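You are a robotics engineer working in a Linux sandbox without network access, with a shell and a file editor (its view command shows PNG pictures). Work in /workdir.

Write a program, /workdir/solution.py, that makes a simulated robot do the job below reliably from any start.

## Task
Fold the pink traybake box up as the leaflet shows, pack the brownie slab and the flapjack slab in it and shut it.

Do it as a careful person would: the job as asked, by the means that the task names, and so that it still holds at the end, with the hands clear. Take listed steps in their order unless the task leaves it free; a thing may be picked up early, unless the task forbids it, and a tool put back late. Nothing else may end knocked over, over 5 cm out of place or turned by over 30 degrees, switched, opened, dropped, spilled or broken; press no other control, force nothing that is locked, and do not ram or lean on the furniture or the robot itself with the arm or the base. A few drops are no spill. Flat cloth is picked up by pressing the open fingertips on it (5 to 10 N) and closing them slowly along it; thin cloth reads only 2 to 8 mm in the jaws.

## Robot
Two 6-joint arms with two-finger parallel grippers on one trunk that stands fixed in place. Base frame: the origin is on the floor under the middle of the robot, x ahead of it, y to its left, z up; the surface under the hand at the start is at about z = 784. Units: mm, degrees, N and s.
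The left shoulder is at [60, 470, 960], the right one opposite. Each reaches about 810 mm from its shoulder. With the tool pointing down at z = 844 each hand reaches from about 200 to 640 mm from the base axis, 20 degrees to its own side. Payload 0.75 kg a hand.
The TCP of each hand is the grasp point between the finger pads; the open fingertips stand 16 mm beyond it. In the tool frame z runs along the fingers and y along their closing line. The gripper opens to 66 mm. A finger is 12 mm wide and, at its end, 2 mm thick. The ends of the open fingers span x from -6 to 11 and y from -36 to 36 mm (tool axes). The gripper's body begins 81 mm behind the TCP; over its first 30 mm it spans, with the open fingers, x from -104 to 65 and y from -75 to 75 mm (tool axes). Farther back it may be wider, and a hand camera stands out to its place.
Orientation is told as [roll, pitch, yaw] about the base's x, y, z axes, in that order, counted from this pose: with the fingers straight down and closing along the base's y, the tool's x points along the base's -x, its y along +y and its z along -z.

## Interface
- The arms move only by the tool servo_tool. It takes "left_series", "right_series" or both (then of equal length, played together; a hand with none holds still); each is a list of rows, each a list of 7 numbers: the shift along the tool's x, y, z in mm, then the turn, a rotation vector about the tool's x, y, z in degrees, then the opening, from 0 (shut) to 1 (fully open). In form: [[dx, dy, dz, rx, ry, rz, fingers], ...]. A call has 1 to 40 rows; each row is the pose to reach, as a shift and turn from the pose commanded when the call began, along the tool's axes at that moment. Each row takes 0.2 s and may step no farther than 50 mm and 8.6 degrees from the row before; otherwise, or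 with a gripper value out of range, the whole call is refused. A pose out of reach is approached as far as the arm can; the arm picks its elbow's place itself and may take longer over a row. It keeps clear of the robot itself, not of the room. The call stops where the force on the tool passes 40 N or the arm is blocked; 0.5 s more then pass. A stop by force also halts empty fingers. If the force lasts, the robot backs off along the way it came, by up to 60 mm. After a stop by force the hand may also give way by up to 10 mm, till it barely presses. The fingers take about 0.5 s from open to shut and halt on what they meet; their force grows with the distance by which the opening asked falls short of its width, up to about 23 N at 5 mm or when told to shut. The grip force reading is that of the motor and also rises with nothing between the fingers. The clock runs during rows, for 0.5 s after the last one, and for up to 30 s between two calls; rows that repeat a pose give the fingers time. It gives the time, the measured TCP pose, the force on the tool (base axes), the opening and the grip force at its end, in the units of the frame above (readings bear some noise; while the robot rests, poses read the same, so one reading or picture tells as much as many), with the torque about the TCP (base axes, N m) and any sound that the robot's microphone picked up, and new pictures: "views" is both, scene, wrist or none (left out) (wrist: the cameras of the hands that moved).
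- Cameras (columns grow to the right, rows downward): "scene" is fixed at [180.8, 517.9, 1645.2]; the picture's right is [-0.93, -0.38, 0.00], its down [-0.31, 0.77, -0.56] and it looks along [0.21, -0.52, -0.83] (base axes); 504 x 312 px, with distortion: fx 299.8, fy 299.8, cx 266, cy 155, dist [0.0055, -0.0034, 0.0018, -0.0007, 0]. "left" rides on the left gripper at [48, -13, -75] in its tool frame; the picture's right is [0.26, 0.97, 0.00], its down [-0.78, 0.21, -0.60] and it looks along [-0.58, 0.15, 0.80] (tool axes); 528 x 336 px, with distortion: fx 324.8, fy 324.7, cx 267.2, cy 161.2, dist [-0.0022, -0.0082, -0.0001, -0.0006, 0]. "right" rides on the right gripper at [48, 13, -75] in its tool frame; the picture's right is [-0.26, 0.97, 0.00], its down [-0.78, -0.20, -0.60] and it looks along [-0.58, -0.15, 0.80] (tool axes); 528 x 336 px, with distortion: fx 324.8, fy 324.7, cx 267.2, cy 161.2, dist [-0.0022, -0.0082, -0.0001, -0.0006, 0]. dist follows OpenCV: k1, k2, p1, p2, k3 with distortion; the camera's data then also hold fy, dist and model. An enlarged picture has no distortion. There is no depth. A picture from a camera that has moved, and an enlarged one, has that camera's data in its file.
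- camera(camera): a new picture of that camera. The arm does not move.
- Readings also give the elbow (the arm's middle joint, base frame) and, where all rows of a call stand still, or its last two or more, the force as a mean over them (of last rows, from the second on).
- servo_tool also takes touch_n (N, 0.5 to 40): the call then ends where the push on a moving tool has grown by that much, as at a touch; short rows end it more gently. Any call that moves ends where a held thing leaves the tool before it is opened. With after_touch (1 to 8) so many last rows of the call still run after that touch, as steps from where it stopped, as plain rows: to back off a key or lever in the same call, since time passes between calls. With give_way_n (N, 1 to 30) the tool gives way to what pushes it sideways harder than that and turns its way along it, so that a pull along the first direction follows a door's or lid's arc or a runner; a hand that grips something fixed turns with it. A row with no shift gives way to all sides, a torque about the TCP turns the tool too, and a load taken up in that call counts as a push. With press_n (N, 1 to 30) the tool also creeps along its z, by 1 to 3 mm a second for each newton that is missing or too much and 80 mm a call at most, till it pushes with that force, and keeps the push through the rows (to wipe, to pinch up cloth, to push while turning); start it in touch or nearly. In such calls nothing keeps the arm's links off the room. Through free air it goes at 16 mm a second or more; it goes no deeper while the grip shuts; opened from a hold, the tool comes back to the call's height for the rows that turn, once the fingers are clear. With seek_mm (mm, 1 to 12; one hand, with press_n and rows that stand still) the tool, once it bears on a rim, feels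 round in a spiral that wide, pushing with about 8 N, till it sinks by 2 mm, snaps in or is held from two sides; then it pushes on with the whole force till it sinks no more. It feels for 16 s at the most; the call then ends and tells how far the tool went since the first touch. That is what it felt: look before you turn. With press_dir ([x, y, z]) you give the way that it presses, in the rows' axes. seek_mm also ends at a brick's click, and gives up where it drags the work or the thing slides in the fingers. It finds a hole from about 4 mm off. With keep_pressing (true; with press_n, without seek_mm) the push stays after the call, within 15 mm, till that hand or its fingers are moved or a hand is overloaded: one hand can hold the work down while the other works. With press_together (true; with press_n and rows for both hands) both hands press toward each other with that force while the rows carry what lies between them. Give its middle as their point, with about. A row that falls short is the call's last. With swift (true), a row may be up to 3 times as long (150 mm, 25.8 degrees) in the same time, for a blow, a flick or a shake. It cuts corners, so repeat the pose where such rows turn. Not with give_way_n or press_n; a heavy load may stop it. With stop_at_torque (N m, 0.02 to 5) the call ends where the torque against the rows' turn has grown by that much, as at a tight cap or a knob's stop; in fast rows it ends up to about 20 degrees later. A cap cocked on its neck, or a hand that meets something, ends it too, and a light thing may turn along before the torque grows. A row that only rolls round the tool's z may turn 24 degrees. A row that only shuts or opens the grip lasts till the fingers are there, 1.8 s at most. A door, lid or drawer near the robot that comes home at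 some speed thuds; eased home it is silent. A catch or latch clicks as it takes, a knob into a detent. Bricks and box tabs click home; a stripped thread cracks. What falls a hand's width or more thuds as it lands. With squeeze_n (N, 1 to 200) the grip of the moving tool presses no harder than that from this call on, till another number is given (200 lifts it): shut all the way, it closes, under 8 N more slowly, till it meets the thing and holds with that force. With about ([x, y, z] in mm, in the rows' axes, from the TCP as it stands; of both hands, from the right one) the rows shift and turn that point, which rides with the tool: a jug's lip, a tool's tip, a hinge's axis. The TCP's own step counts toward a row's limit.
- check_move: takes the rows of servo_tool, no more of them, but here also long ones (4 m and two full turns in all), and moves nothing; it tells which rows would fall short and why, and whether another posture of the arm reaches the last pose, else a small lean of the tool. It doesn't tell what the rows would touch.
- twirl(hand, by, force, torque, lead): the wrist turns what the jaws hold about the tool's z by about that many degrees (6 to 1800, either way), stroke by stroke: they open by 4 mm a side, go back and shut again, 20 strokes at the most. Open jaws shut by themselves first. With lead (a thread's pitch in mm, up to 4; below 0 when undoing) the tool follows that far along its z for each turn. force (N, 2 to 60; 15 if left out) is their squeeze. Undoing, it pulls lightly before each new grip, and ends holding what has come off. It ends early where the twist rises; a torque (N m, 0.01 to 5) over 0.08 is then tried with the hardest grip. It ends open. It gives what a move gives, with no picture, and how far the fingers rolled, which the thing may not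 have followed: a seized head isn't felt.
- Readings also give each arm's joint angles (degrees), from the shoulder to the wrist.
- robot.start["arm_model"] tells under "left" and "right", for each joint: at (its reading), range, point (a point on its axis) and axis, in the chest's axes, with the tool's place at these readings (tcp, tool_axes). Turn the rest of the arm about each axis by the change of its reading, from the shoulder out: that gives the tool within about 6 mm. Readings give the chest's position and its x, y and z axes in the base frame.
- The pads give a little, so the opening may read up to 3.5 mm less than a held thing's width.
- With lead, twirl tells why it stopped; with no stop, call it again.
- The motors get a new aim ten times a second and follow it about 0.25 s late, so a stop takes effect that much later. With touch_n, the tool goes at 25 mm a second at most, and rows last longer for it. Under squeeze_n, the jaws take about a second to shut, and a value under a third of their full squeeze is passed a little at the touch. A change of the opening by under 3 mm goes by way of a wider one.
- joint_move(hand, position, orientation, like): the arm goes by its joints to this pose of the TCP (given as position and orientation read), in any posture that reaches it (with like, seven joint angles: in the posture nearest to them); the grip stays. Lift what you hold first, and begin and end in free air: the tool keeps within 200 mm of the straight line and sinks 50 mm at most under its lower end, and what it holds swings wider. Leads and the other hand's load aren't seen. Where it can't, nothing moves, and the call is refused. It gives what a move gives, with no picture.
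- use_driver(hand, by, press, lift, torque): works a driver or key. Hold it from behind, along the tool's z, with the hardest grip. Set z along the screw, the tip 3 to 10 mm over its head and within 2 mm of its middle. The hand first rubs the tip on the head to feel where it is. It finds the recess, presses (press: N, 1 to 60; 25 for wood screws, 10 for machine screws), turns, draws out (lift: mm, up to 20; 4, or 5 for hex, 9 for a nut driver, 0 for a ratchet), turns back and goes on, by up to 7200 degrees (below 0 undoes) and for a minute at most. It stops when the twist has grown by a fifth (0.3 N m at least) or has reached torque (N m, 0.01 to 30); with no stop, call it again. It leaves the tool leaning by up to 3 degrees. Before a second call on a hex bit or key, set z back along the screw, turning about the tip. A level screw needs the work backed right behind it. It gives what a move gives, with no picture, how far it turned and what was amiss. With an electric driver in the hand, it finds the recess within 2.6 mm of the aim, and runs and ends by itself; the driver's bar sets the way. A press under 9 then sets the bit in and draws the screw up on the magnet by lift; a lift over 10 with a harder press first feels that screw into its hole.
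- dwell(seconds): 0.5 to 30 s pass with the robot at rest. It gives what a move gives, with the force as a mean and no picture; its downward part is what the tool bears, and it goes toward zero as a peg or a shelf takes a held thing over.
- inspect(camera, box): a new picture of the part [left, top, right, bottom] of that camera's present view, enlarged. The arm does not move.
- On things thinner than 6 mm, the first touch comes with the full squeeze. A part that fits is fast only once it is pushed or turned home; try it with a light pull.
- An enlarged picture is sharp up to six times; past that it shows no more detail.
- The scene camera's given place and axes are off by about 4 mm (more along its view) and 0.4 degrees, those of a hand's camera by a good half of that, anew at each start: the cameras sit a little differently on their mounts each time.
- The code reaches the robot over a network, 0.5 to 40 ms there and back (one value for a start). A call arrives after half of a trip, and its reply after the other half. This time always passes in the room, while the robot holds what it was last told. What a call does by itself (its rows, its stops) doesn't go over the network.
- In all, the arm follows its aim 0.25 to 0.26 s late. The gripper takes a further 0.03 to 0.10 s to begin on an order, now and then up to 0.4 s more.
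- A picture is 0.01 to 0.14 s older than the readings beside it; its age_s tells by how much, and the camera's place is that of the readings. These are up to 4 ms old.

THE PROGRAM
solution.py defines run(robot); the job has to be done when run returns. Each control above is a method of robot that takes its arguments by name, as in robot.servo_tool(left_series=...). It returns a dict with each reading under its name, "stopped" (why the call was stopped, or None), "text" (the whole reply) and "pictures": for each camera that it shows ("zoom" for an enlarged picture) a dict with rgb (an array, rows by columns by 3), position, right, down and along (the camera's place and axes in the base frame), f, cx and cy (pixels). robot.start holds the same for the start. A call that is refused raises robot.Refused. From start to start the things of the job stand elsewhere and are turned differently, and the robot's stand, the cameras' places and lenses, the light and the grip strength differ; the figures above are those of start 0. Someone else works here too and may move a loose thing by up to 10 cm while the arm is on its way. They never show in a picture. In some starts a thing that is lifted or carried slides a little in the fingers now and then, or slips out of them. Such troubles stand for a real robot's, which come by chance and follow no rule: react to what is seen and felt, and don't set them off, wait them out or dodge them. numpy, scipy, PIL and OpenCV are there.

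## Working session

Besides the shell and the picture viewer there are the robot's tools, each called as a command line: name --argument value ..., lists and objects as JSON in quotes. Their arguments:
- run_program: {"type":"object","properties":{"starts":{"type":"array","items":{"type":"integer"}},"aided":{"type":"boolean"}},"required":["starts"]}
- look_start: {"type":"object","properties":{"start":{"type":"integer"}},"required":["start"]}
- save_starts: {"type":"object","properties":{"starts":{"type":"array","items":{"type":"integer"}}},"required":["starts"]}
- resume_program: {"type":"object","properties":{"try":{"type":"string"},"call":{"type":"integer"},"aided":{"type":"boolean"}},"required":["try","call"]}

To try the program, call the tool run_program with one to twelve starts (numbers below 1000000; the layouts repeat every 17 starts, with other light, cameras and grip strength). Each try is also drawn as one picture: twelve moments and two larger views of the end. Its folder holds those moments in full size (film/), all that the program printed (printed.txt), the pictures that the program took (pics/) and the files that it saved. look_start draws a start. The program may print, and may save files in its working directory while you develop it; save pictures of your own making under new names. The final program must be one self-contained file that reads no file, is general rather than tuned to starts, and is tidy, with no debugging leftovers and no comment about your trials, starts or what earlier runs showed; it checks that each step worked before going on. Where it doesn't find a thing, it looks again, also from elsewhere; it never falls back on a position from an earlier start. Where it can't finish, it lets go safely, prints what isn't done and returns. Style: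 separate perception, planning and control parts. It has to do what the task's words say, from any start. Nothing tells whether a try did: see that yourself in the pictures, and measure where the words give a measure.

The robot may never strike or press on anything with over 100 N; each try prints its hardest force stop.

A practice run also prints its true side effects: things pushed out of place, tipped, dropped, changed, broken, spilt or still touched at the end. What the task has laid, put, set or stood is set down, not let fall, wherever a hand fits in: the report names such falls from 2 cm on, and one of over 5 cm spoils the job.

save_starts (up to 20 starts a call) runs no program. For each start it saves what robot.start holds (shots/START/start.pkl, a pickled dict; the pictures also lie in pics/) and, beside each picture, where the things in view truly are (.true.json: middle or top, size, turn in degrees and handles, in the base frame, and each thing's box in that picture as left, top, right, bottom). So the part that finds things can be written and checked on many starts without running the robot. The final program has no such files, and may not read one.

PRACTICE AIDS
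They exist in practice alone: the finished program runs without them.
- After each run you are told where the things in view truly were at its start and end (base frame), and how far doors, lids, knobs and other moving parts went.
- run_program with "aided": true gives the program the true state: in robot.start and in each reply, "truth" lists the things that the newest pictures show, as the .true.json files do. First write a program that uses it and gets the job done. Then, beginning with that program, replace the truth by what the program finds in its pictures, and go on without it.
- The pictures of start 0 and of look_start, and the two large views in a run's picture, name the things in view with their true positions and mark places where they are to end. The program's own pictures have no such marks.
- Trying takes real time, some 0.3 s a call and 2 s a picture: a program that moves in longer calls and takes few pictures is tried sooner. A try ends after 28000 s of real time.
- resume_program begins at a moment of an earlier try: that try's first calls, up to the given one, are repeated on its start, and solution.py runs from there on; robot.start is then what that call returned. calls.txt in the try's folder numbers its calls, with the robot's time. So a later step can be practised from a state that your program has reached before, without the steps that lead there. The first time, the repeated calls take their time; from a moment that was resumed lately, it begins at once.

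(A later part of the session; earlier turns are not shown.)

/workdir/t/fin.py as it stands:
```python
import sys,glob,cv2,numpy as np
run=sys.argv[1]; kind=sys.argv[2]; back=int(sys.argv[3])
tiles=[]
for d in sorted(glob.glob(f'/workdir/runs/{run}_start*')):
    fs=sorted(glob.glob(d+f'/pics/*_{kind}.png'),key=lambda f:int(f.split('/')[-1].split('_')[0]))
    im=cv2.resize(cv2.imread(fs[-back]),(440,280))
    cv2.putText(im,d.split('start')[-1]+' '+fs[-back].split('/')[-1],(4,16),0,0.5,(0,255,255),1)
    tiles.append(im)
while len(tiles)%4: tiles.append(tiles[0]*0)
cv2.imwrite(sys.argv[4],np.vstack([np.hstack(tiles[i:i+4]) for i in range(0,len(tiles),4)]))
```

View /workdir/pics/f1.png

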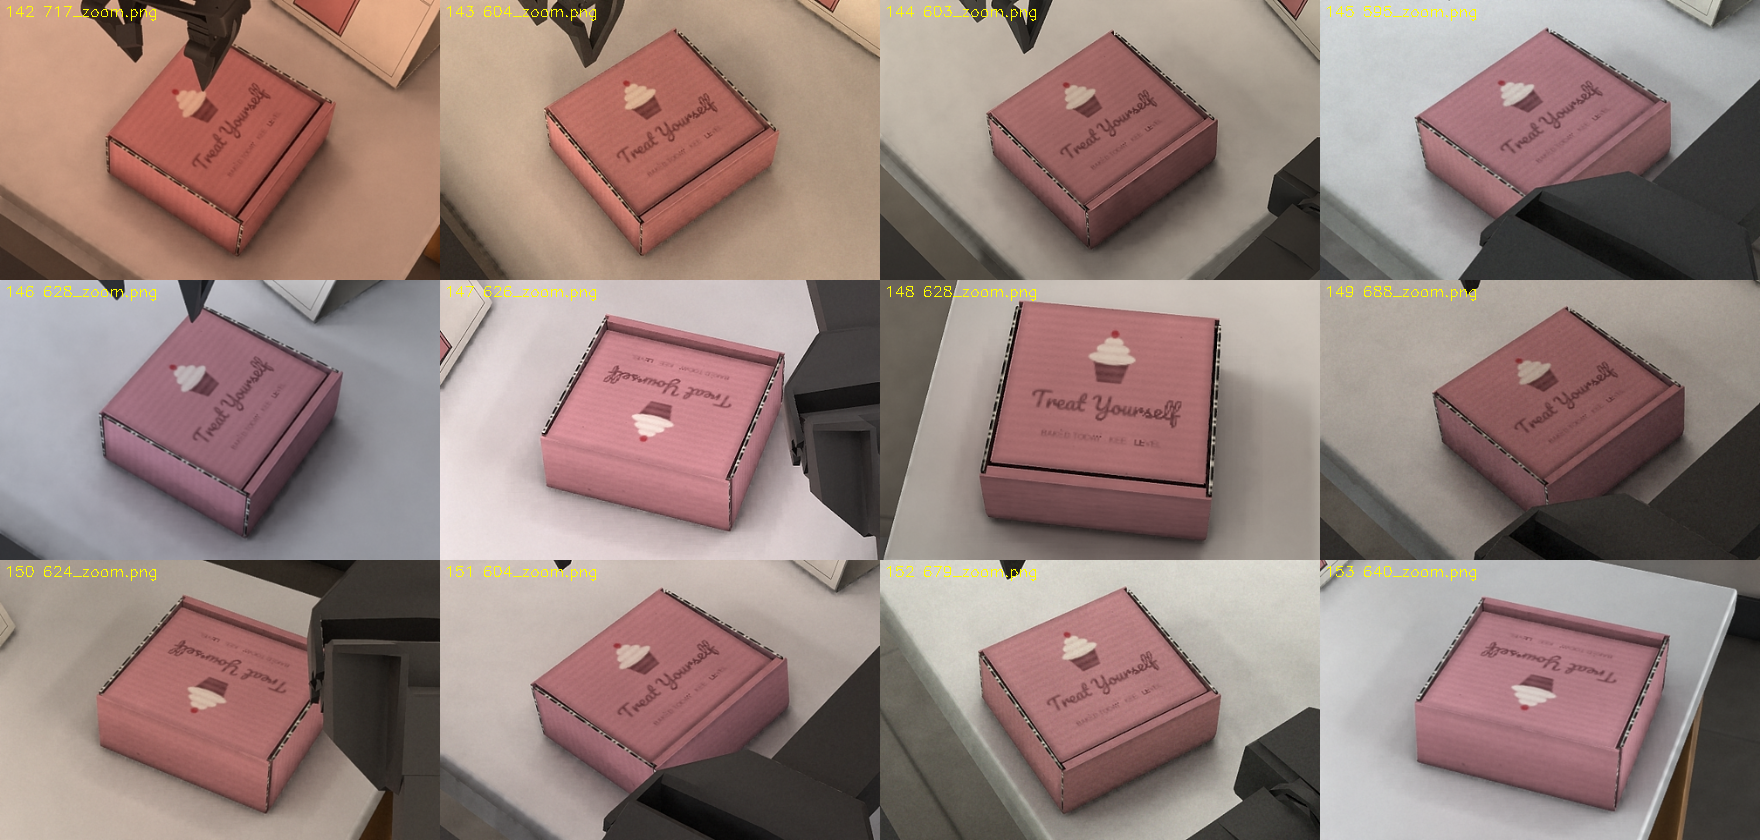

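View /workdir/pics/f2.png

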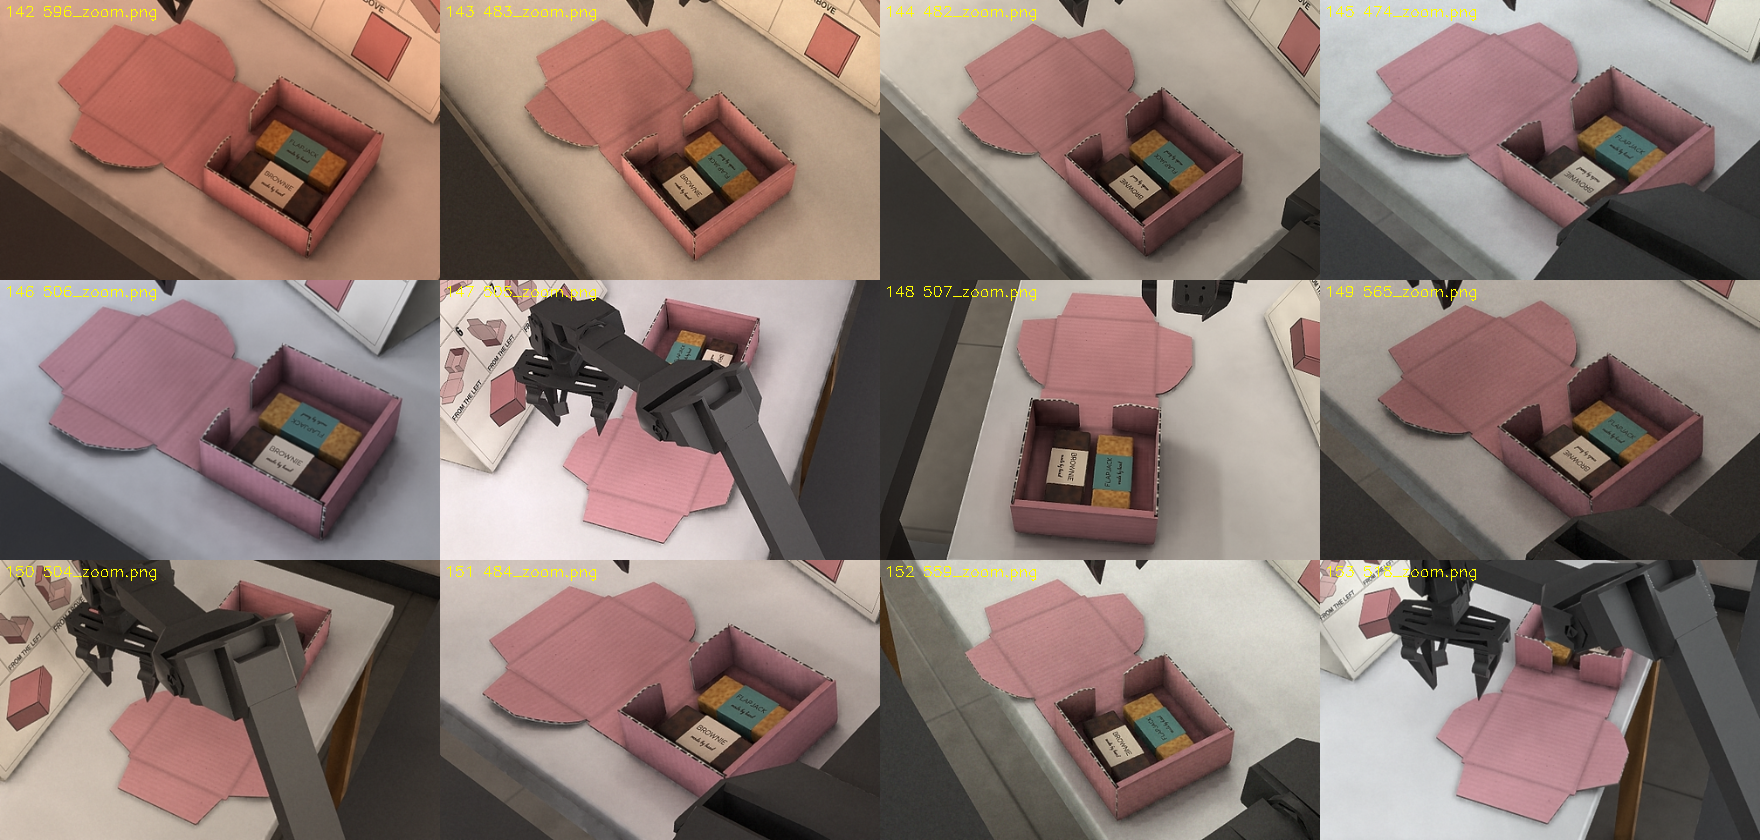

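View /workdir/pics/f3.png

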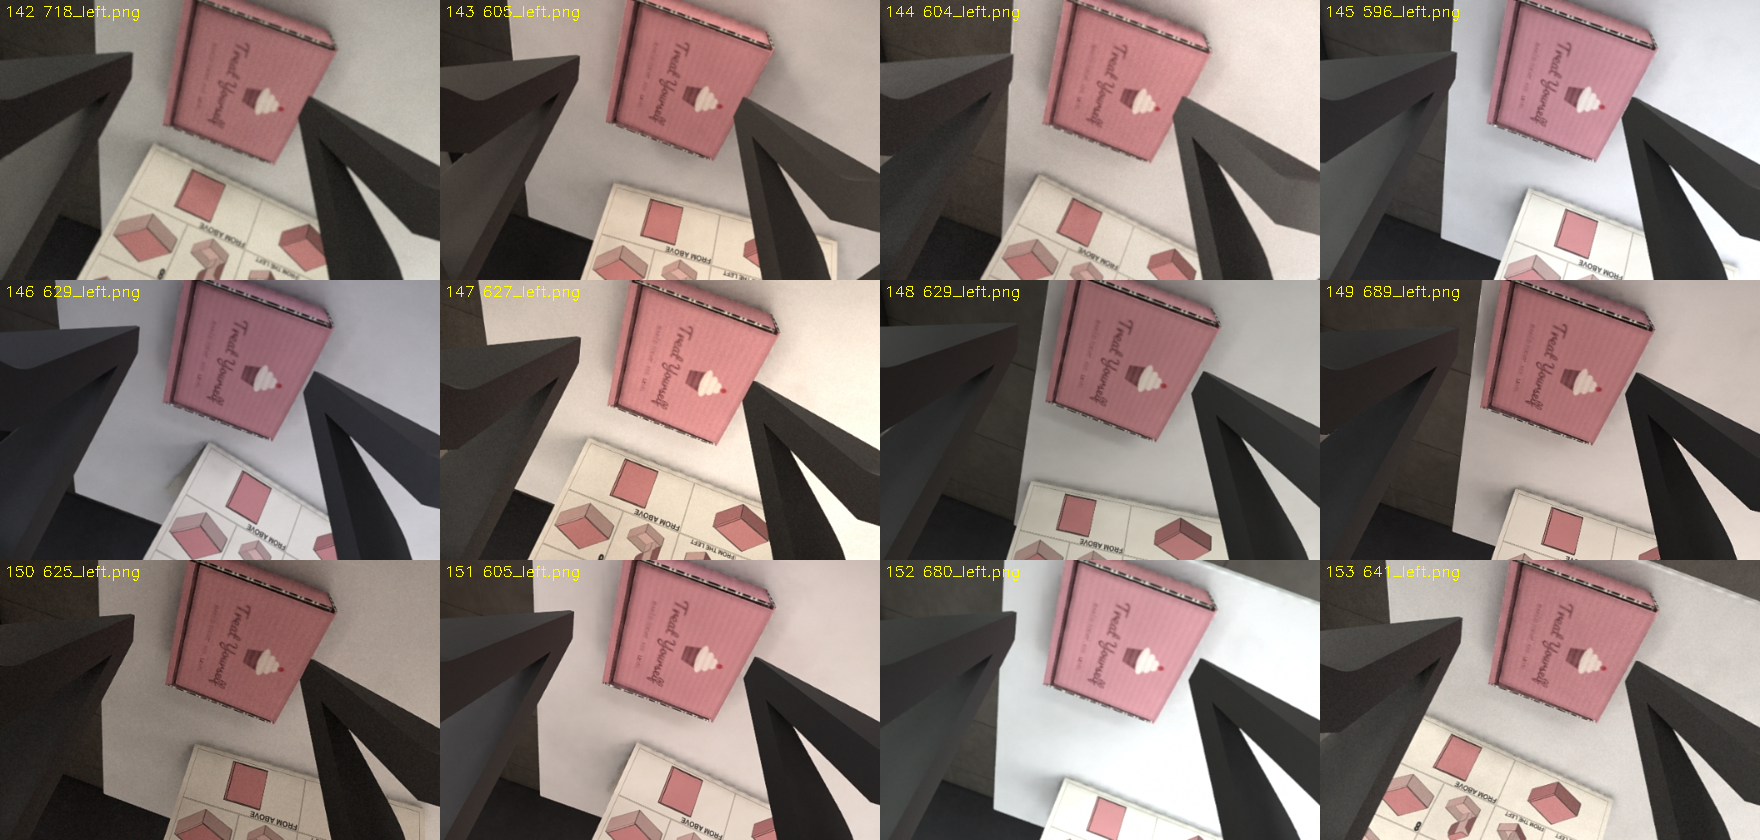

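```bash
cd /workdir && python3 t/fin.py 073 left 4 pics/f2.png; for s in 142 152; do echo == $s; grep -n -i "left the tool" runs/073_start$s/calls.txt | cut -c1-200; done; sed -n 1,3p runs/073_start149/calls.txt | cut -c1-200; cat mont.py | head -20
```

```text
== 142
== 152
1 1.4 s joint_move
2 2.8 s joint_move
3 2.9 s inspect
import sys,cv2,numpy as np,glob,os
def mont(files,out,cols=3,rot=False,scale=1.0):
    ims=[]
    for f in files:
        im=cv2.imread(f)
        if rot: im=im[::-1,::-1].copy()
        if scale!=1: im=cv2.resize(im,None,fx=scale,fy=scale,interpolation=cv2.INTER_AREA if scale<1 else cv2.INTER_CUBIC)
        cv2.putText(im,os.path.basename(f)[:-4],(3,14),0,0.5,(0,255,255),1)
        ims.append(im)
    H=max(i.shape[0] for i in ims);W=max(i.shape[1] for i in ims)
    rows=(len(ims)+cols-1)//cols
    o=np.zeros((H*rows,W*cols,3),np.uint8)
    for k,i in enumerate(ims): o[k//cols*H:k//cols*H+i.shape[0],k%cols*W:k%cols*W+i.shape[1]]=i
    cv2.imwrite(out,o)
if __name__=='__main__':
    a=sys.argv[1:]
    rot='-r' in a; a=[x for x in a if x!='-r']
    cols=3;scale=1.0
    for x in list(a):
        if x.startswith('-c'): cols=int(x[2:]); a.remove(x)
```

View /workdir/pics/f2.png

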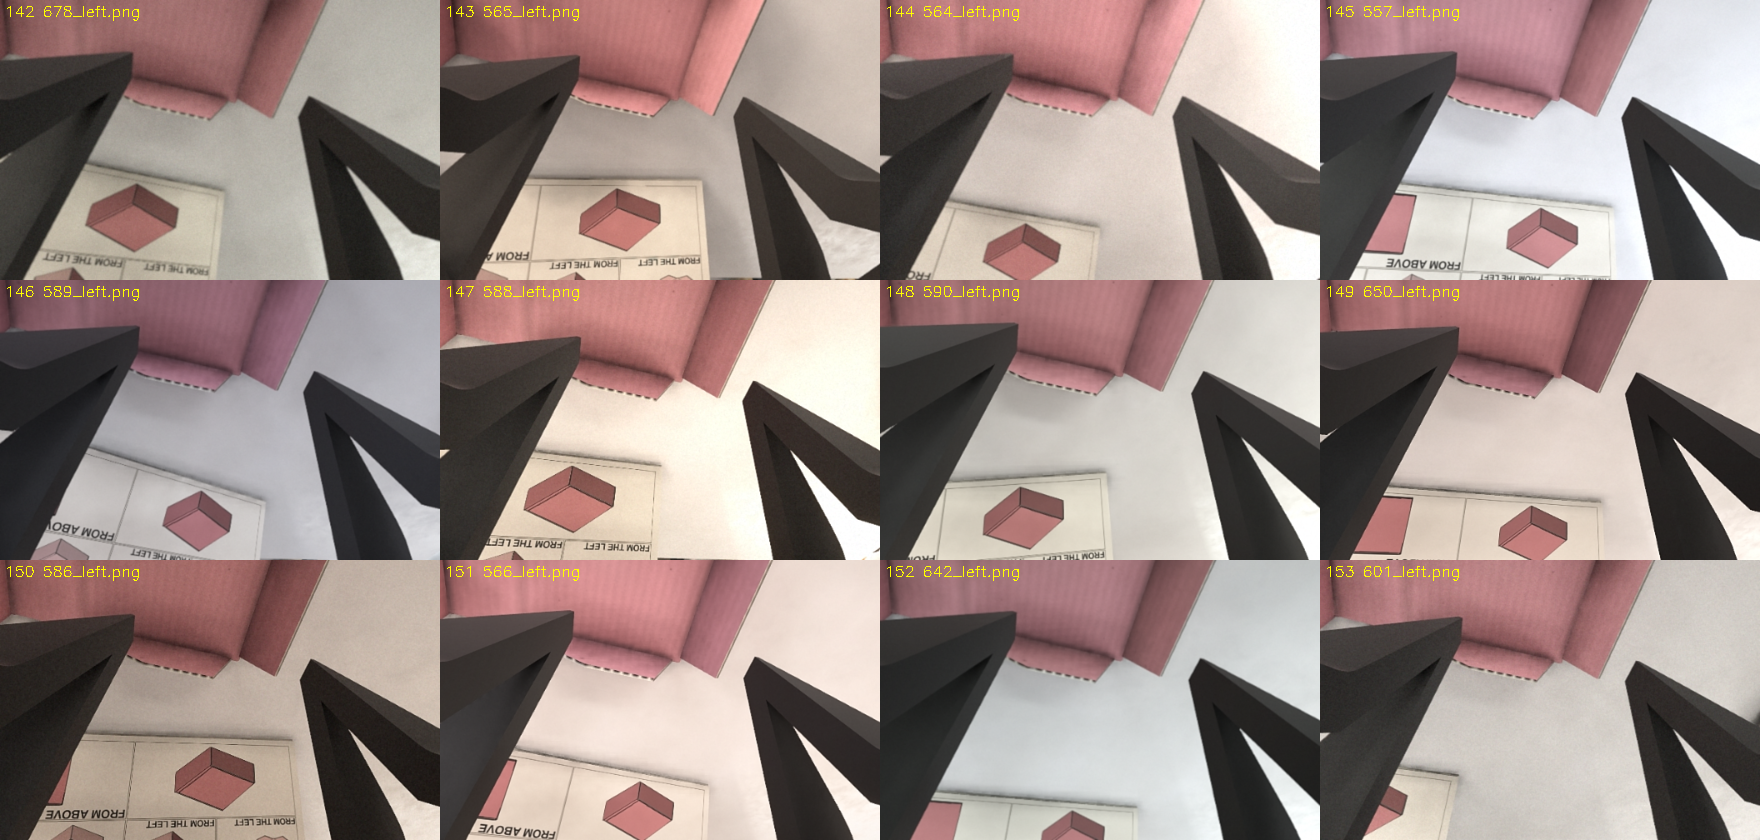

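```bash
cd /workdir && tail -5 mont.py; for s in 142 149 152; do echo == $s; ls runs/073_start$s/pics | grep png | sort -n | awk -F_ '$1>395 && $1<585' | sed 's/.png//;s/_zoom/z/;s/_right/r/;s/_left/l/' | tr '\n' ' '; echo; done
```

```text
    cols=3;scale=1.0
    for x in list(a):
        if x.startswith('-c'): cols=int(x[2:]); a.remove(x)
        if x.startswith('-s'): scale=float(x[2:]); a.remove(x)
    mont(a,'/workdir/pics/m.png',cols,rot,scale)
== 142
403z 404l 421z 422l 425z 426l 436z 437r 441z 444z 445l 459z 460r 468z 469r 475z 479r 483r 485r 489z 490l 501r 502z 503l 504r 505z 507r 508z 512r 514r 518z 519l 534z 535l 541r 545r 547r 551z 552l 561r 562z 563l 564r 568z 569l 570r 574z 575l 584z 
== 149
397z 402r 404r 406r 410z 411l 419r 420z 421l 422r 423z 428r 430r 443z 444l 449r 451r 453r 455r 457r 459r 462r 464r 468z 469l 477r 478z 479l 480z 482r 483z 485r 486z 488r 490r 494z 495l 504r 505z 506l 507r 511z 512l 513r 517z 518l 525z 526l 535z 536l 538z 539l 547z 548l 550z 551l 560z 561l 565z 566l 574z 575l 577z 578l 
== 152
407z 408r 417z 418r 424z 425l 426r 430z 431l 433z 440r 442r 444r 449z 450l 458r 459z 460l 461r 462z 464r 466r 470z 471l 488z 489l 494r 496r 498r 500r 502r 504r 506r 508r 511r 515z 516l 524r 525z 526l 527r 531z 532l 533r 537z 538l 547z 548l 556z 557l 559z 560l 569z 570l 574z 575l 583z 584l 
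```

```bash
cd /workdir && r=runs/073_start; f(){ for n in "${@:2}"; do ls $r$1/pics/${n}_*.png; done; }; 
for s in 150 153; do ls $r$s/pics | grep right.png | sort -n | tail -9 | tr '\n' ' '; echo; done
python3 mont.py -c5 -s0.66 $(f 142 514 518 534 541 545 561) $(f 152 466 470 488 494 496 498 500 502 504 506 508 524) $(f 149 428 430 443 449 451 453 455 457 459 462 504)
```

```text
448_right.png 451_right.png 454_right.png 456_right.png 470_right.png 473_right.png 479_right.png 533_right.png 572_right.png 
466_right.png 468_right.png 470_right.png 483_right.png 486_right.png 492_right.png 548_right.png 587_right.png 625_right.png 
```

View /workdir/pics/m.png

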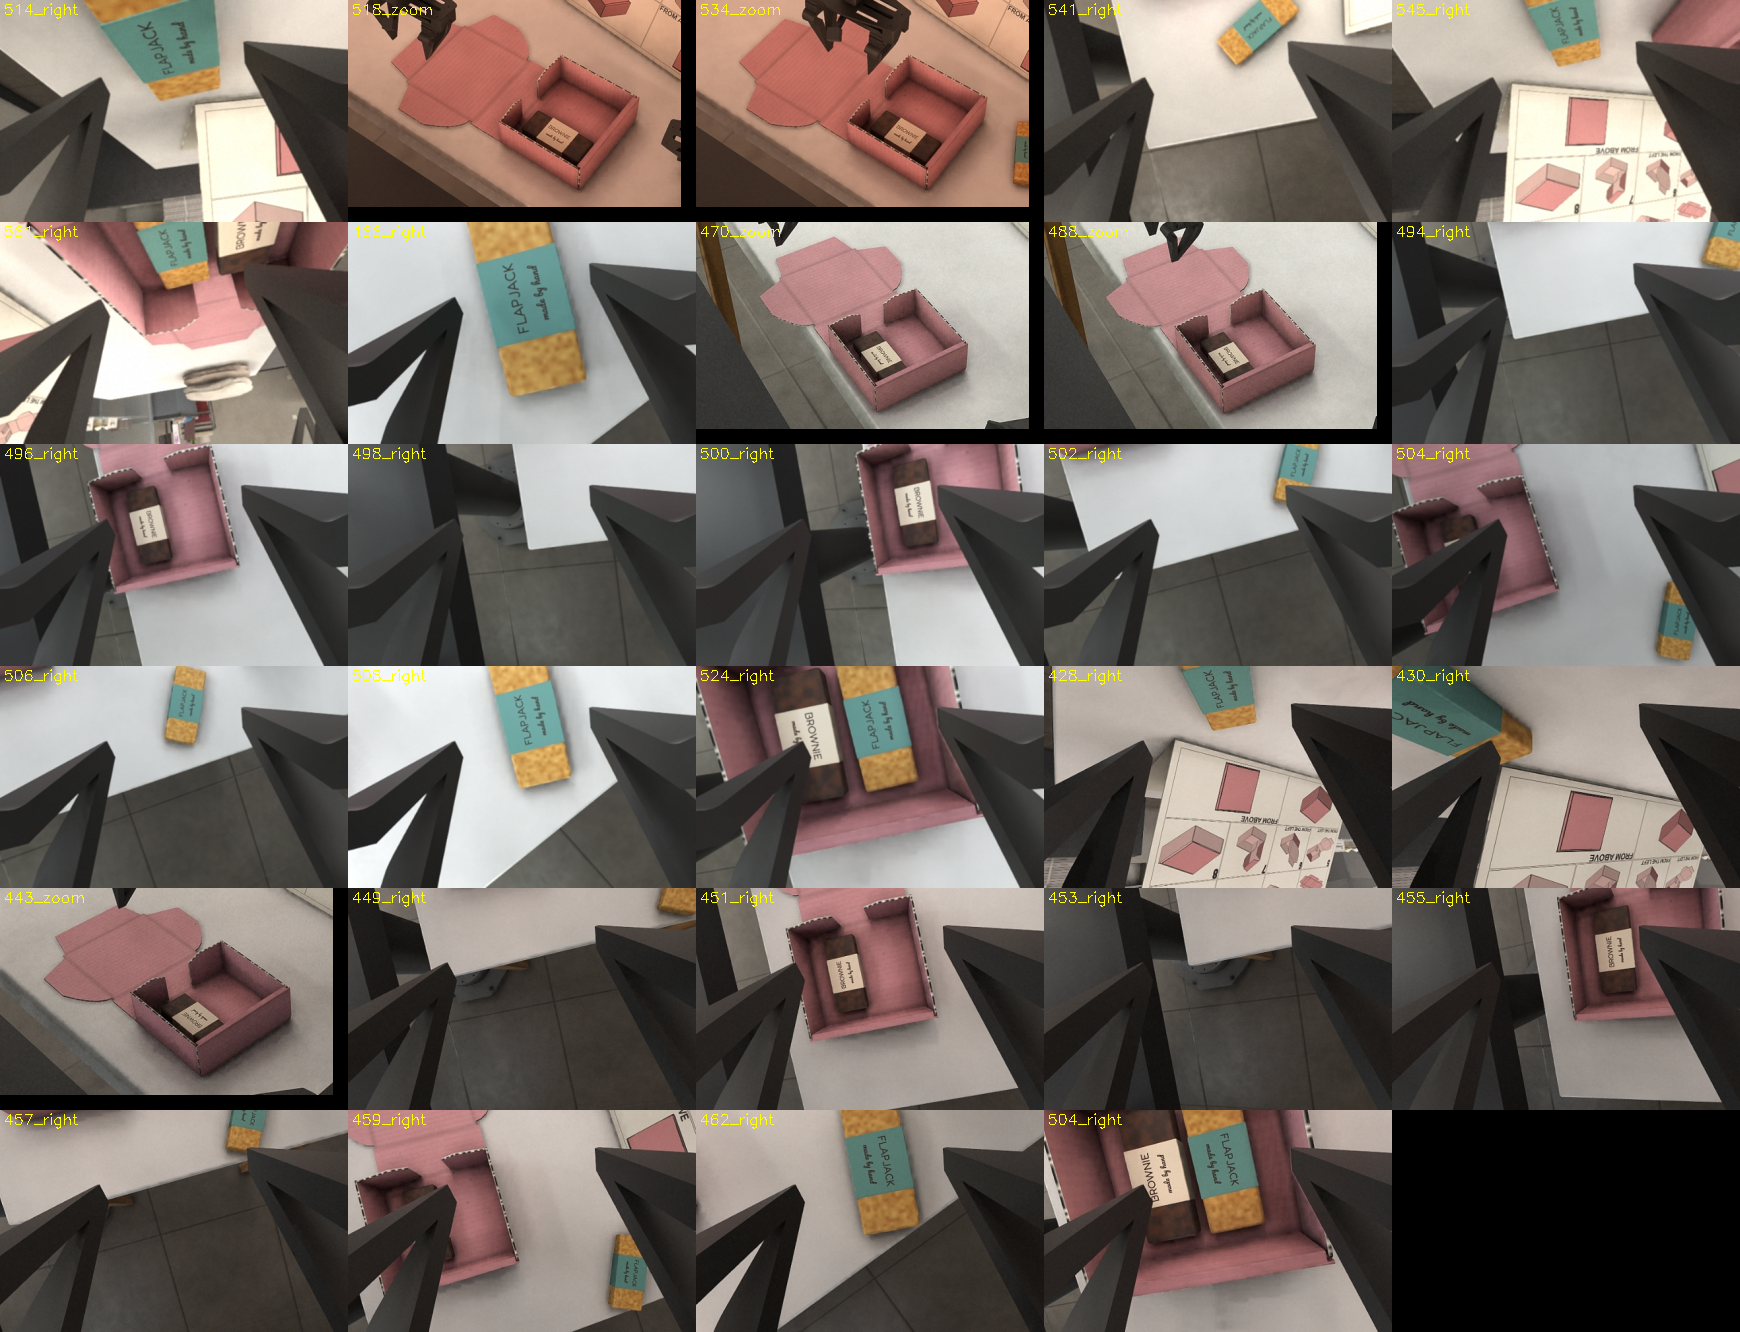

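```bash
cd /workdir && r=runs/073_start; python3 mont.py -c4 -s0.7 ${r}150/pics/470_right.png ${r}150/pics/479_right.png ${r}153/pics/483_right.png ${r}153/pics/492_right.png; ls pics | grep -i leaf; ls runs/002*/pics runs/001*/pics 2>/dev/null | grep png | head -20
```

```text
leaf.png
000_left.png
000_right.png
000_scene.png
001_zoom.png
003_left.png
004_scene.png
005_zoom.png
006_zoom.png
007_zoom.png
008_zoom.png
009_zoom.png
010_zoom.png
```

View /workdir/pics/m.png

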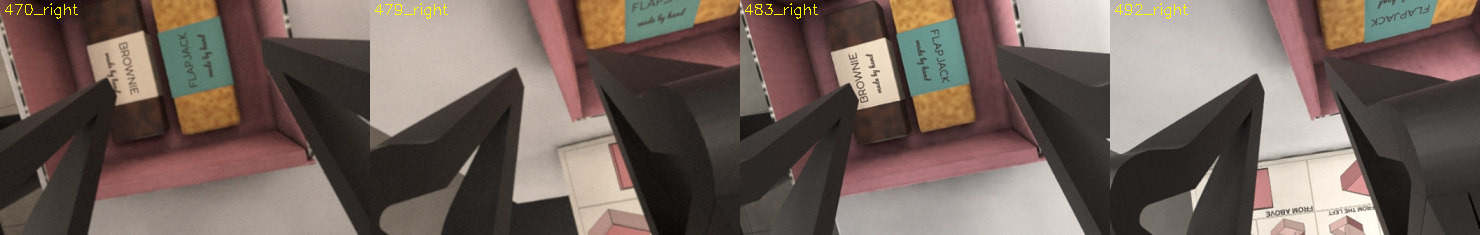

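View /workdir/pics/leaf.png

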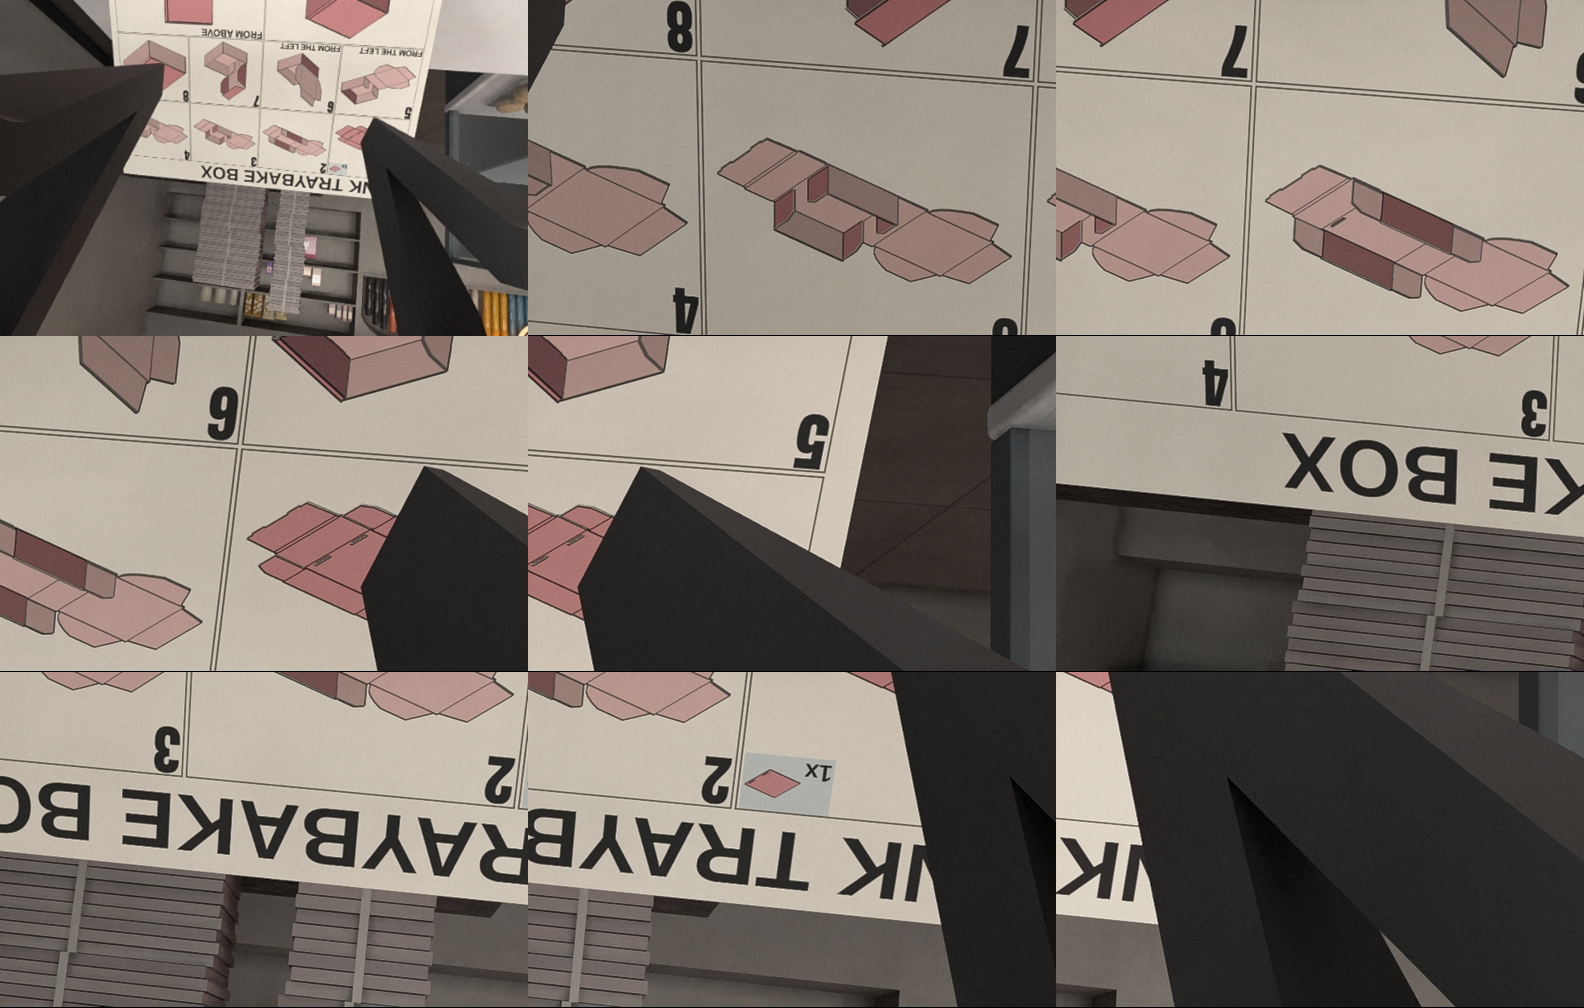

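```bash
cd /workdir; cat src/*.py | cmp - solution.py && echo same
```

```text
same
```

```bash
cd /workdir; cat dev/harness.py; cat dev/x1.py dev/x2.py; cat mk.py; cat dry.py
```

```text
# ---------------- dev harness ----------------
from scipy.optimize import least_squares
import pickle, base64, zlib, sys, traceback
np.set_printoptions(precision=1, suppress=True, linewidth=200)
LOG = []; CKPT = {}
def hand_distance(points, gap): return np.min([finger_distance(points, gap, side) for side in (1, -1)] + [s.distance(points) for s in PALM], 0)
def freeze(x):
    if isinstance(x, Proxy): return ('@robot',)
    if isinstance(x, tuple) and hasattr(x, '_fields'): return ('@nt', type(x).__name__, [freeze(v) for v in x])
    if isinstance(x, dict): return {k: freeze(v) for k, v in x.items() if k not in ('pictures', 'truth')}
    if isinstance(x, list): return [freeze(v) for v in x]
    if type(x).__name__ in globals() and hasattr(x, '__dict__'): return ('@ob', type(x).__name__, freeze(x.__dict__))
    return x
def thaw(x, robot):
    if isinstance(x, tuple) and x and isinstance(x[0], str):
        if x[0] == '@robot': return robot
        if x[0] == '@nt': return globals()[x[1]](*[thaw(v, robot) for v in x[2]])
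        if x[0] == '@ob':
            o = object.__new__(globals()[x[1]]); o.__dict__.update(thaw(x[2], robot)); return o
    if isinstance(x, dict): return {k: thaw(v, robot) for k, v in x.items()}
    if isinstance(x, list): return [thaw(v, robot) for v in x]
    return x
def tname(n): return n.replace('pink traybake box ', '').replace('pink traybake box', 'base').replace('left', 'near').replace('right', 'far').replace('lid ', '')
def short(n): return ''.join(w[0] for w in n.split()).upper() if n not in ('flap', 'front wall') else n[:2].upper()
CENTRE = {'base': (0, 0), 'near front ear': (-111, -102.7), 'far front ear': (111, -102.7), 'near back ear': (-111, 102.6), 'far back ear': (111, 102.6), 'inner wall': (0, -171.8), 'wall top': (0, -139.1), 'front wall': (0, -106.2), 'near side': (-111.1, 0), 'far side': (111.1, 0), 'near wing': (-99.4, 210.7), 'far wing': (99.4, 210.7), 'back wall': (0, 106.2), 'lid': (0, 207.3), 'flap': (0, 303.5)}
def true_state(truth, old):
    T = {tname(t['name']): t for t in truth}
    ang = {n: T[n]['now'] if n in T and 'now' in T[n] else old.get(n, 0.) for n in PANELS if n != 'base'}
    F = panel_frames(ang); ns = [n for n in CENTRE if n in T]
    if len(ns) < 3: return None, ang, T
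    a = np.array([complex(*F[n].out([*CENTRE[n], 1.4])[:2]) for n in ns]); b = np.array([complex(*T[n]['centre'][:2]) for n in ns])
    r = np.sum((b - b.mean()) * np.conj(a - a.mean())); r /= abs(r); c = b.mean() - r * a.mean()
    x = [c.real, c.imag, np.degrees(np.angle(r))]
    miss = [n for n in ang if n not in T and any(PANELS[m].parent == n or PANELS.get(PANELS[m].parent or 'base').parent == n for m in ns)]
    if miss:
        def res(v):
            F = panel_frames({**ang, **dict(zip(miss, v[3:]))}); B = Frame.on_table(*v[:3])
            return np.r_[np.concatenate([B.out(F[n].out([*CENTRE[n], 1.4])) - T[n]['centre'] for n in ns]), 0.01 * (v[3:] - [ang[n] for n in miss])]
        x = least_squares(res, x + [ang[n] for n in miss]).x; ang.update(zip(miss, x[3:]))
    return Frame.on_table(*x[:3]), ang, T
def pose_text(f): return '(%.0f %.0f %.1f)' % (*f.p[:2], f.yaw)
class Proxy:
    def __init__(s, robot, n): s._r = robot; s.n = n; s.start = robot.start; s.Refused = robot.Refused; s.job = None; s.tag = ''; s.truth = {}
    def __getattr__(s, name):
        def call(**kw):
            r = getattr(s._r, name)(**kw); s.n += 1
            if name not in ('camera', 'inspect'): s.truth = {}
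            s.truth.update({t['name']: t for t in r.get('truth') or [] if r.get('pictures')})
            LOG.append({'n': s.n, 'tag': s.tag, 'call': name, 'kw': kw, 'r': dict(r), 'at': where()})
            if r.get('heard'): print('  SOUND', s.n, r['heard'])
            if r.get('stopped') or 'out of reach' in r.get('text', ''): print('  STOP', s.n, where(), [l[:110] for l in r['text'].split('\n') if 'reach' in l or 'stopped' in l])
            return r
        return call
def where(): return '/'.join([f.name for f in traceback.extract_stack() if f.name in vars(Job) or f.name in ('stroke', 'hold', 'grip_wall', 'hover', 'rise', 'back_off', 'settle')][-3:])
def truth_now(job):
    tr = list(job.rig.robot.truth.values())
    if not tr: return None, None, {}
    box, ang, T = true_state(tr, job.__dict__.setdefault('true_angles', {})); job.true_angles = ang
    return box and job.__dict__.get('gauge', Frame(np.zeros(3), np.eye(3))).times(box), ang, T
def peek(job):
    old = dict(job.__dict__.get('true_angles', {})); job.eyes.scene(job.frame.out(box_corners(job.angles))); box, ang, T = truth_now(job)
    if box: print('  %d peek %s %s' % (job.rig.robot.n, pose_text(box), ' '.join('%s=%.0f' % (short(n), a) for n, a in ang.items() if abs(a - old.get(n, 0)) > 1)))
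_follow = follow; _likeliest = follow_likeliest; JOB = []
def follow_likeliest(boxes, pictures, changed):
    frames = [p.frame for p in pictures]; r = _likeliest(boxes, pictures, changed); box = boxes[-1]
    if not JOB or 'find_blank' in where(): return r
    job = JOB[0]; old = dict(job.__dict__.get('true_angles', {})); tb, ang, T = truth_now(job); n = job.rig.robot.n
    LOG[-1]['look'] = freeze(dict(box=box, boxes=boxes, frames=frames, changed=changed, true=(tb and Box(tb, ang)), got=r and r.box))
    if not r: print('  %d LOST' % n); return Fit(Box(tb, {c: ang[c] if c in T else box.angles[c] for c in CREASES}), 0, 0, 0) if USE_TRUTH and tb else r
    f, a = r.box; sd = dict(zip(CREASES, np.sqrt(np.diag(r.covariance))[3:])); o = ''
    if tb:
        e = np.r_[(f.p - tb.p)[:2], wrap(f.yaw - tb.yaw)]
        if np.abs(e * (1, 1, 2)).max() > 2.5: o += ' ERR%s' % e
        for c in CREASES:
            if c in changed[-1:] or abs(ang[c] - old.get(c, 0)) > 3 or (abs(a[c] - ang[c]) > 5 and c not in job.fixed and c in T and (c in changed or abs(a[c] - box.angles[c]) > 2)):
                o += ' %s=%.0f%s' % (short(c), ang[c], '' if c in T else '?') + ('(%+.0f~%.0f)' % (a[c] - ang[c], sd[c]) if abs(a[c] - ang[c]) > 2.5 and c not in job.fixed else '')
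    else: o += ''.join(' %s=%.0f~%.0f' % (short(c), a[c], sd[c]) for c in CREASES if c in changed or abs(a[c] - box.angles[c]) > 4)
    if r.matched.sum() < 0.65 * r.shown.sum(): o += ' poor%d/%d' % (r.matched.sum(), r.shown.sum())
    if off_place(f, job.__dict__.get('told', Frame.on_table(0, 0, 0))) > 0.5: o = ' ' + pose_text(f) + o; job.told = f
    if o: print('  %d %s%s' % (n, where().split('/')[-1][:8], o))
    if USE_TRUTH and tb: r = r._replace(box=Box(f if np.abs(e * (1, 1, 2)).max() < 4 else tb, {c: ang[c] if c in T and abs(ang[c] - a[c]) > 4 else a[c] for c in CREASES}))
    return r
_calibrate = calibrate
def calibrate(views, blanks, models):
    m, b, v = _calibrate(views, blanks, models)
    if JOB:
        job = JOB[0]; job.__dict__.pop('gauge', None); tb = truth_now(job)[0]
        if tb: job.gauge = b[-1].frame.times(tb.inverse())
        print('  cal %d+%d/%d' % (*[sum(x.hand == h for x in v) for h in HANDS], len(views)), pose_text(b[-1].frame), tb and np.r_[(b[-1].frame.p - tb.p)[:2], b[-1].frame.yaw - tb.yaw])
        LOG[-1]['cal'] = freeze(dict(models=m, blanks=b))
    return m, b, v
_follow_slab = follow_slab; _find_slab = find_slab
def follow_slab(picture, name, slab): return told_slab(picture, name, slab, _follow_slab(picture, name, slab))
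def find_slab(picture, name, box): return told_slab(picture, name, box, _find_slab(picture, name, box))
def told_slab(picture, name, slab, f):
    if JOB:
        job = JOB[0]; t = job.rig.robot.truth.get(name + ' slab'); LOG[-1]['slab'] = freeze(dict(frame=picture.frame, name=name, slab=slab, got=f))
        o = 'none' if not f else pose_text(job.frame.inverse().times(f))
        if t and f:
            g = job.gauge.times(Frame(np.array(t['centre']) - 9 * EZ, about_z(t['yaw'] - 90))); e = np.r_[f.p - g.p, wrap(f.yaw - g.yaw, 180)]
            if np.abs(e).max() > 2.5 or t.get('tilt', 0) > 3: o += ' ERR%s tilt %s' % (e, t.get('tilt'))
            elif 'set_down' not in where(): return f
        print('  %d %s %s %s' % (job.rig.robot.n, where().split('/')[-1][:8], name[0], o))
    return f
_move = Rig.move
TRACE = []
def noisy_move(rig, left=None, right=None, **k):
    n = max(len(left or []), len(right or [])); job = JOB[0]
    if n > 1 and not DRY and where().split('/')[-1] in TRACE and 'swing' not in {f.name for f in traceback.extract_stack()}:
        for i in range(n):
            _move(rig, left and [left[min(i, len(left) - 1)]], right and [right[min(i, len(right) - 1)]], **k)
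            for h, p in zip(HANDS, (left, right)):
                a = rig.arms[h]
                if p: print('  %s%s e%s' % (h[0], job.frame.into(a.tips.p).round().astype(int), ((a.tips.p - a.pose.p) @ job.frame.R).round().astype(int)), end='')
            peek(job)
        return
    _move(rig, left, right, **k)
    if DRY: return
    LOG[-1]['arms'] = {h: dict(p=job.frame.into(a.tips.p), e=(a.tips.p - a.pose.p) @ job.frame.R, F=a.pose.force @ job.frame.R, w=a.width) for (h, a), p in zip(rig.arms.items(), (left, right)) if p}
    for h, a in LOG[-1]['arms'].items():
        if np.abs(a['e']).max() > VERBOSE and a['p'][2] < 140: print('  %d %s %s %s err %s w%.0f' % (rig.robot.n, where().split('/')[-1][:8], h[0], a['p'].round().astype(int), a['e'].round().astype(int), a['w']))
Rig.move = noisy_move
USE_TRUTH = False; DRY = False; VERBOSE = 12; BLOB = None
ALL = 'survey square_up start_creases fold_sides fold_ears right_sides raise_front lock_front pack fold_lid_panels raise_back shut back_off'.split(); STEPS = ALL
def run(robot):
    so = sys.stdout
    if not DRY: sys.stdout = open('out.txt', 'w', 1)
    try:
        if BLOB:
            n, st = pickle.loads(zlib.decompress(base64.b64decode(BLOB))); rb = Proxy(robot, n); job = thaw(st, rb); job.eyes.rig = job.rig
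            if 'fixed' not in job.__dict__: job.fixed = LOCKED if job.__dict__.pop('locked') else {}; job.angles.update(job.fixed)
        else:
            rb = Proxy(robot, 0); job = Job(rb)
        JOB[:] = [job]
        for step in STEPS:
            name = step if isinstance(step, str) else step.__name__; rb.tag = name
            print('==', name, rb.n, 't%.0f' % job.rig.reply['clock'])
            getattr(job, step)() if isinstance(step, str) else step(job)
            if not DRY: v = job.views; job.views = []; CKPT[name] = (rb.n, freeze(job)); job.views = v
        print('== end', rb.n, 't%.0f' % job.rig.reply['clock'])
    except Exception as e:
        print('EXC', repr(e), [(f.name, f.lineno) for f in traceback.extract_tb(e.__traceback__)][1:])
        if not DRY: peek(job)
    finally:
        if not DRY: pickle.dump(LOG, open('log.pkl', 'wb')); pickle.dump(CKPT, open('ckpt.pkl', 'wb')); sys.stdout.close(); sys.stdout = so
USE_TRUTH = False
STEPS=['lock_front']; VERBOSE=8
"""mk.py EXP.py [RUN STEP] : build a dev solution.py (optionally resuming after STEP of RUN)"""
import sys,glob,pickle,base64,zlib,numpy as np
s=''.join(open(f).read() for f in sorted(glob.glob('/workdir/src/*.py')))+open('/workdir/dev/harness.py').read()
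if len(sys.argv)>2:
    r=sys.argv[2].split('_')+['*']; d=glob.glob('/workdir/runs/%03d_start%s'%(int(r[0]),r[1]))[0]; c=pickle.load(open(d+'/ckpt.pkl','rb'))[sys.argv[3]]
    s+='BLOB=%r\n'%base64.b64encode(zlib.compress(pickle.dumps(c))); print('resume',d.split('/')[-1],'call',c[0])
open('/workdir/solution.py','w').write(s+open(sys.argv[1]).read()); compile(s,'s','exec')
"""dry.py [x y yaw]: run the built solution.py on a fake robot, report clearances"""
import sys,pickle,numpy as np
G={'__name__':'sol'}; exec(compile(open('/workdir/solution.py').read(),'solution.py','exec'),G); globals().update({k:v for k,v in G.items() if k[0]!='_'})
G['DRY']=True; G['VERBOSE']=0
def surf(P):
    h=ConvexHull(P); E={tuple(sorted((s[i],s[j]))) for s in h.simplices for i,j in ((0,1),(1,2),(0,2))}
    return np.vstack([np.linspace(P[a],P[b],int(np.linalg.norm(P[a]-P[b])/12)+2) for a,b in E])
FS=surf(FINGER.points); PS=np.vstack([surf(s.points) for s in PALM])
def pts(p): return np.vstack([(FS+p.gap/2*EY)*(1,s,1) for s in (1,-1)]+[PS])@p.R.T+p.p
def fill(o):
    g=np.mgrid[o[:,0].min():o[:,0].max():10,o[:,1].min():o[:,1].max():10].reshape(2,-1).T
    return lifted(np.vstack([rim_points(o,4),[p for p in g if cv2.pointPolygonTest(o.astype('float32'),tuple(map(float,p)),False)>=0] or o]),1.4)
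PP={n:fill(p.outline) for n,p in PANELS.items()}
FR=[]
class Fake:
    Refused=RuntimeError
    def __init__(s): s.start=pickle.load(open('/workdir/shots/11/start.pkl','rb'))
    def attach(s,job): s.job=job
    def dwell(s,**k): return {}
F=Fake(); SEQ={}; F.t=0; F.mv=[]
_c=Arm.command
def command(a,pose,moving=True):
    SEQ.setdefault(a.hand,[]).append(pose); return _c(a,pose,moving)
Arm.command=command
def send(rig,commands,options):
    job=JOB[0]; n=len(next(iter(SEQ.values()),[])); W={}
    def note(k,v,lim):
        if v<lim: W[k]=min(W.get(k,1e9),v)
    fr=panel_frames(job.angles); names=[f.name for f in traceback.extract_stack()]
    mv=[]; f=sys._getframe()
    while f:
        if f.f_code.co_name in('act','pinch') and 'name' in f.f_locals and not mv: mv=[f.f_locals['name']]
        f=f.f_back
    if 'raise_front' in names or 'lock_tabs' in names or 'grip_wall' in names: mv=['front wall']
    if {'lift_lid','lower_lid','tuck_flap','press_lid'}&set(names) or ('raise_back' in names and 'stroke' in names): mv=mv+['back wall']
    if 'swing' in names or 'hold' in names: mv=[]
    for i in range(n):
        P={h:SEQ[h][i] if h in SEQ else rig.arms[h].pose for h in HANDS}
        P={h:p.opened(60) if p.gap==0 and 'pinch' in names and h=='left' else p for h,p in P.items()}
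        note('hands',hand_distance((pts(P['left'])-P['right'].p)@P['right'].R,P['right'].gap).min(),16)
        for h in SEQ:
            p=P[h]; X=pts(p); q=rig.arms[h].model.readings_for(p)
            note(h[0]+'.elbow',q[2],30); note(h[0]+'.q4',q[4],15); note(h[0]+'.q4max',124-q[4],4); note(h[0]+'.q3',172-abs(q[3]),40); note(h[0]+'.q5',172-abs(q[5]),12)
            note(h[0]+'.platform',np.maximum(X[:,0]-182,X[:,2]-833).min(),15); note(h[0]+'.palmz',X[-len(PS):,2].min()-784,20)
            note(h[0]+'.leaflet',(590+(X[:,2]-784)*.35-X[:,0]).min(),0)
            if 'drag' not in names or 'hold' in names or 'grip_wall' in names:
                for m in PANELS:
                    Q=fr[m].out(PP[m])
                    if any(hangs_on(m,c) for c in mv) or Q[:,2].max()<4: continue
                    note(h[0]+':'+short(m),hand_distance((job.frame.out(Q)-p.p)@p.R,p.gap).min()-1.4,3)
    F.t+=.2*len(next(iter(commands.values())))+.5; rig.reply={'clock':F.t}
    if W: print('  ',where(),' '.join('%s=%.0f'%kv for kv in W.items()))
    for h,c in commands.items():
        a=rig.arms[h]; a.commanded=Frame(*c[-1][:2]); a.joints=a.model.readings_for(a.pose)
        a.width=max(a.pose.gap,56 if 'pinch' in names and 'park' not in names else 46 if a.pose.gap==33 and h=='right' else 8 if job.locked and h=='right' and 15<a.pose.p[2]-784<40 else 0)
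    rig.clicked|='press_edge' in names
    SEQ.clear()
Rig._send=send
def wait(rig,s): F.t+=s
Rig.wait=wait
def jump(rig,h,p):
    a=rig.arms[h]; a.joints=a.model.readings_for(p); a.restart(a.pose.gap,chain(h,a.joints).tool)
Rig.jump=jump
import json
N=int(sys.argv[1]); T={}
for c in ('scene','left','right'): T.update({t['name']:t for t in json.load(open('/workdir/shots/%d/pics/000_%s.true.json'%(N,c)))['things']})
SL={n:Frame.on_table(*T[n+' slab']['centre'][:2],T[n+' slab']['yaw']-90) if n+' slab' in T else Frame.on_table(330,-150,0) for n in SLABS}
def look(job,*ch,guesses=({},)):
    job.angles.update(guesses[-1])
    for c in ch[-1:]:
        if job.angles[c]>80: job.angles[c]=89.
    if ch==('near back ear','far back ear'): job.angles.update(dict.fromkeys(ch,78.))
    return True
Worker.look=Worker.sees=look
def study(job,_):
    job.park(*HANDS)
    if not job.found: t=T['pink traybake box']; job.frame=Frame.on_table(*t['centre'][:2],t['yaw']); job.found=True
    for hand,arm in job.rig.arms.items():
        job.park(OTHER[hand])
        for pose in viewpoints(arm.model,job.frame,8,[arm.joints]+[v.joints for v in job.views if v.hand==hand]):
            job.rig.swing(**{hand:pose}); job.views.append(View(hand,arm.joints,None,0))
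    job.park(*HANDS)
Job.study_blank=study; Eyes.scene=Eyes.hand=lambda *a:None
G['find_slab']=lambda p,n,b:SL[n]
def fs(p,n,s): SL[n]=s; return s
G['follow_slab']=fs
if len(sys.argv)>2: G['STEPS']=sys.argv[2:]
if len(sys.argv)>2 and 'pack' in sys.argv:
    def skip(job): job.angles.update({n:90. for n in CREASES if not hangs_on(n,'back wall')}); job.fixed=LOCKED; job.place=job.frame=work_place((70,115),104,job.slabs.values())
    G['STEPS']=['survey',skip,'pack']
G['run'](F)
```

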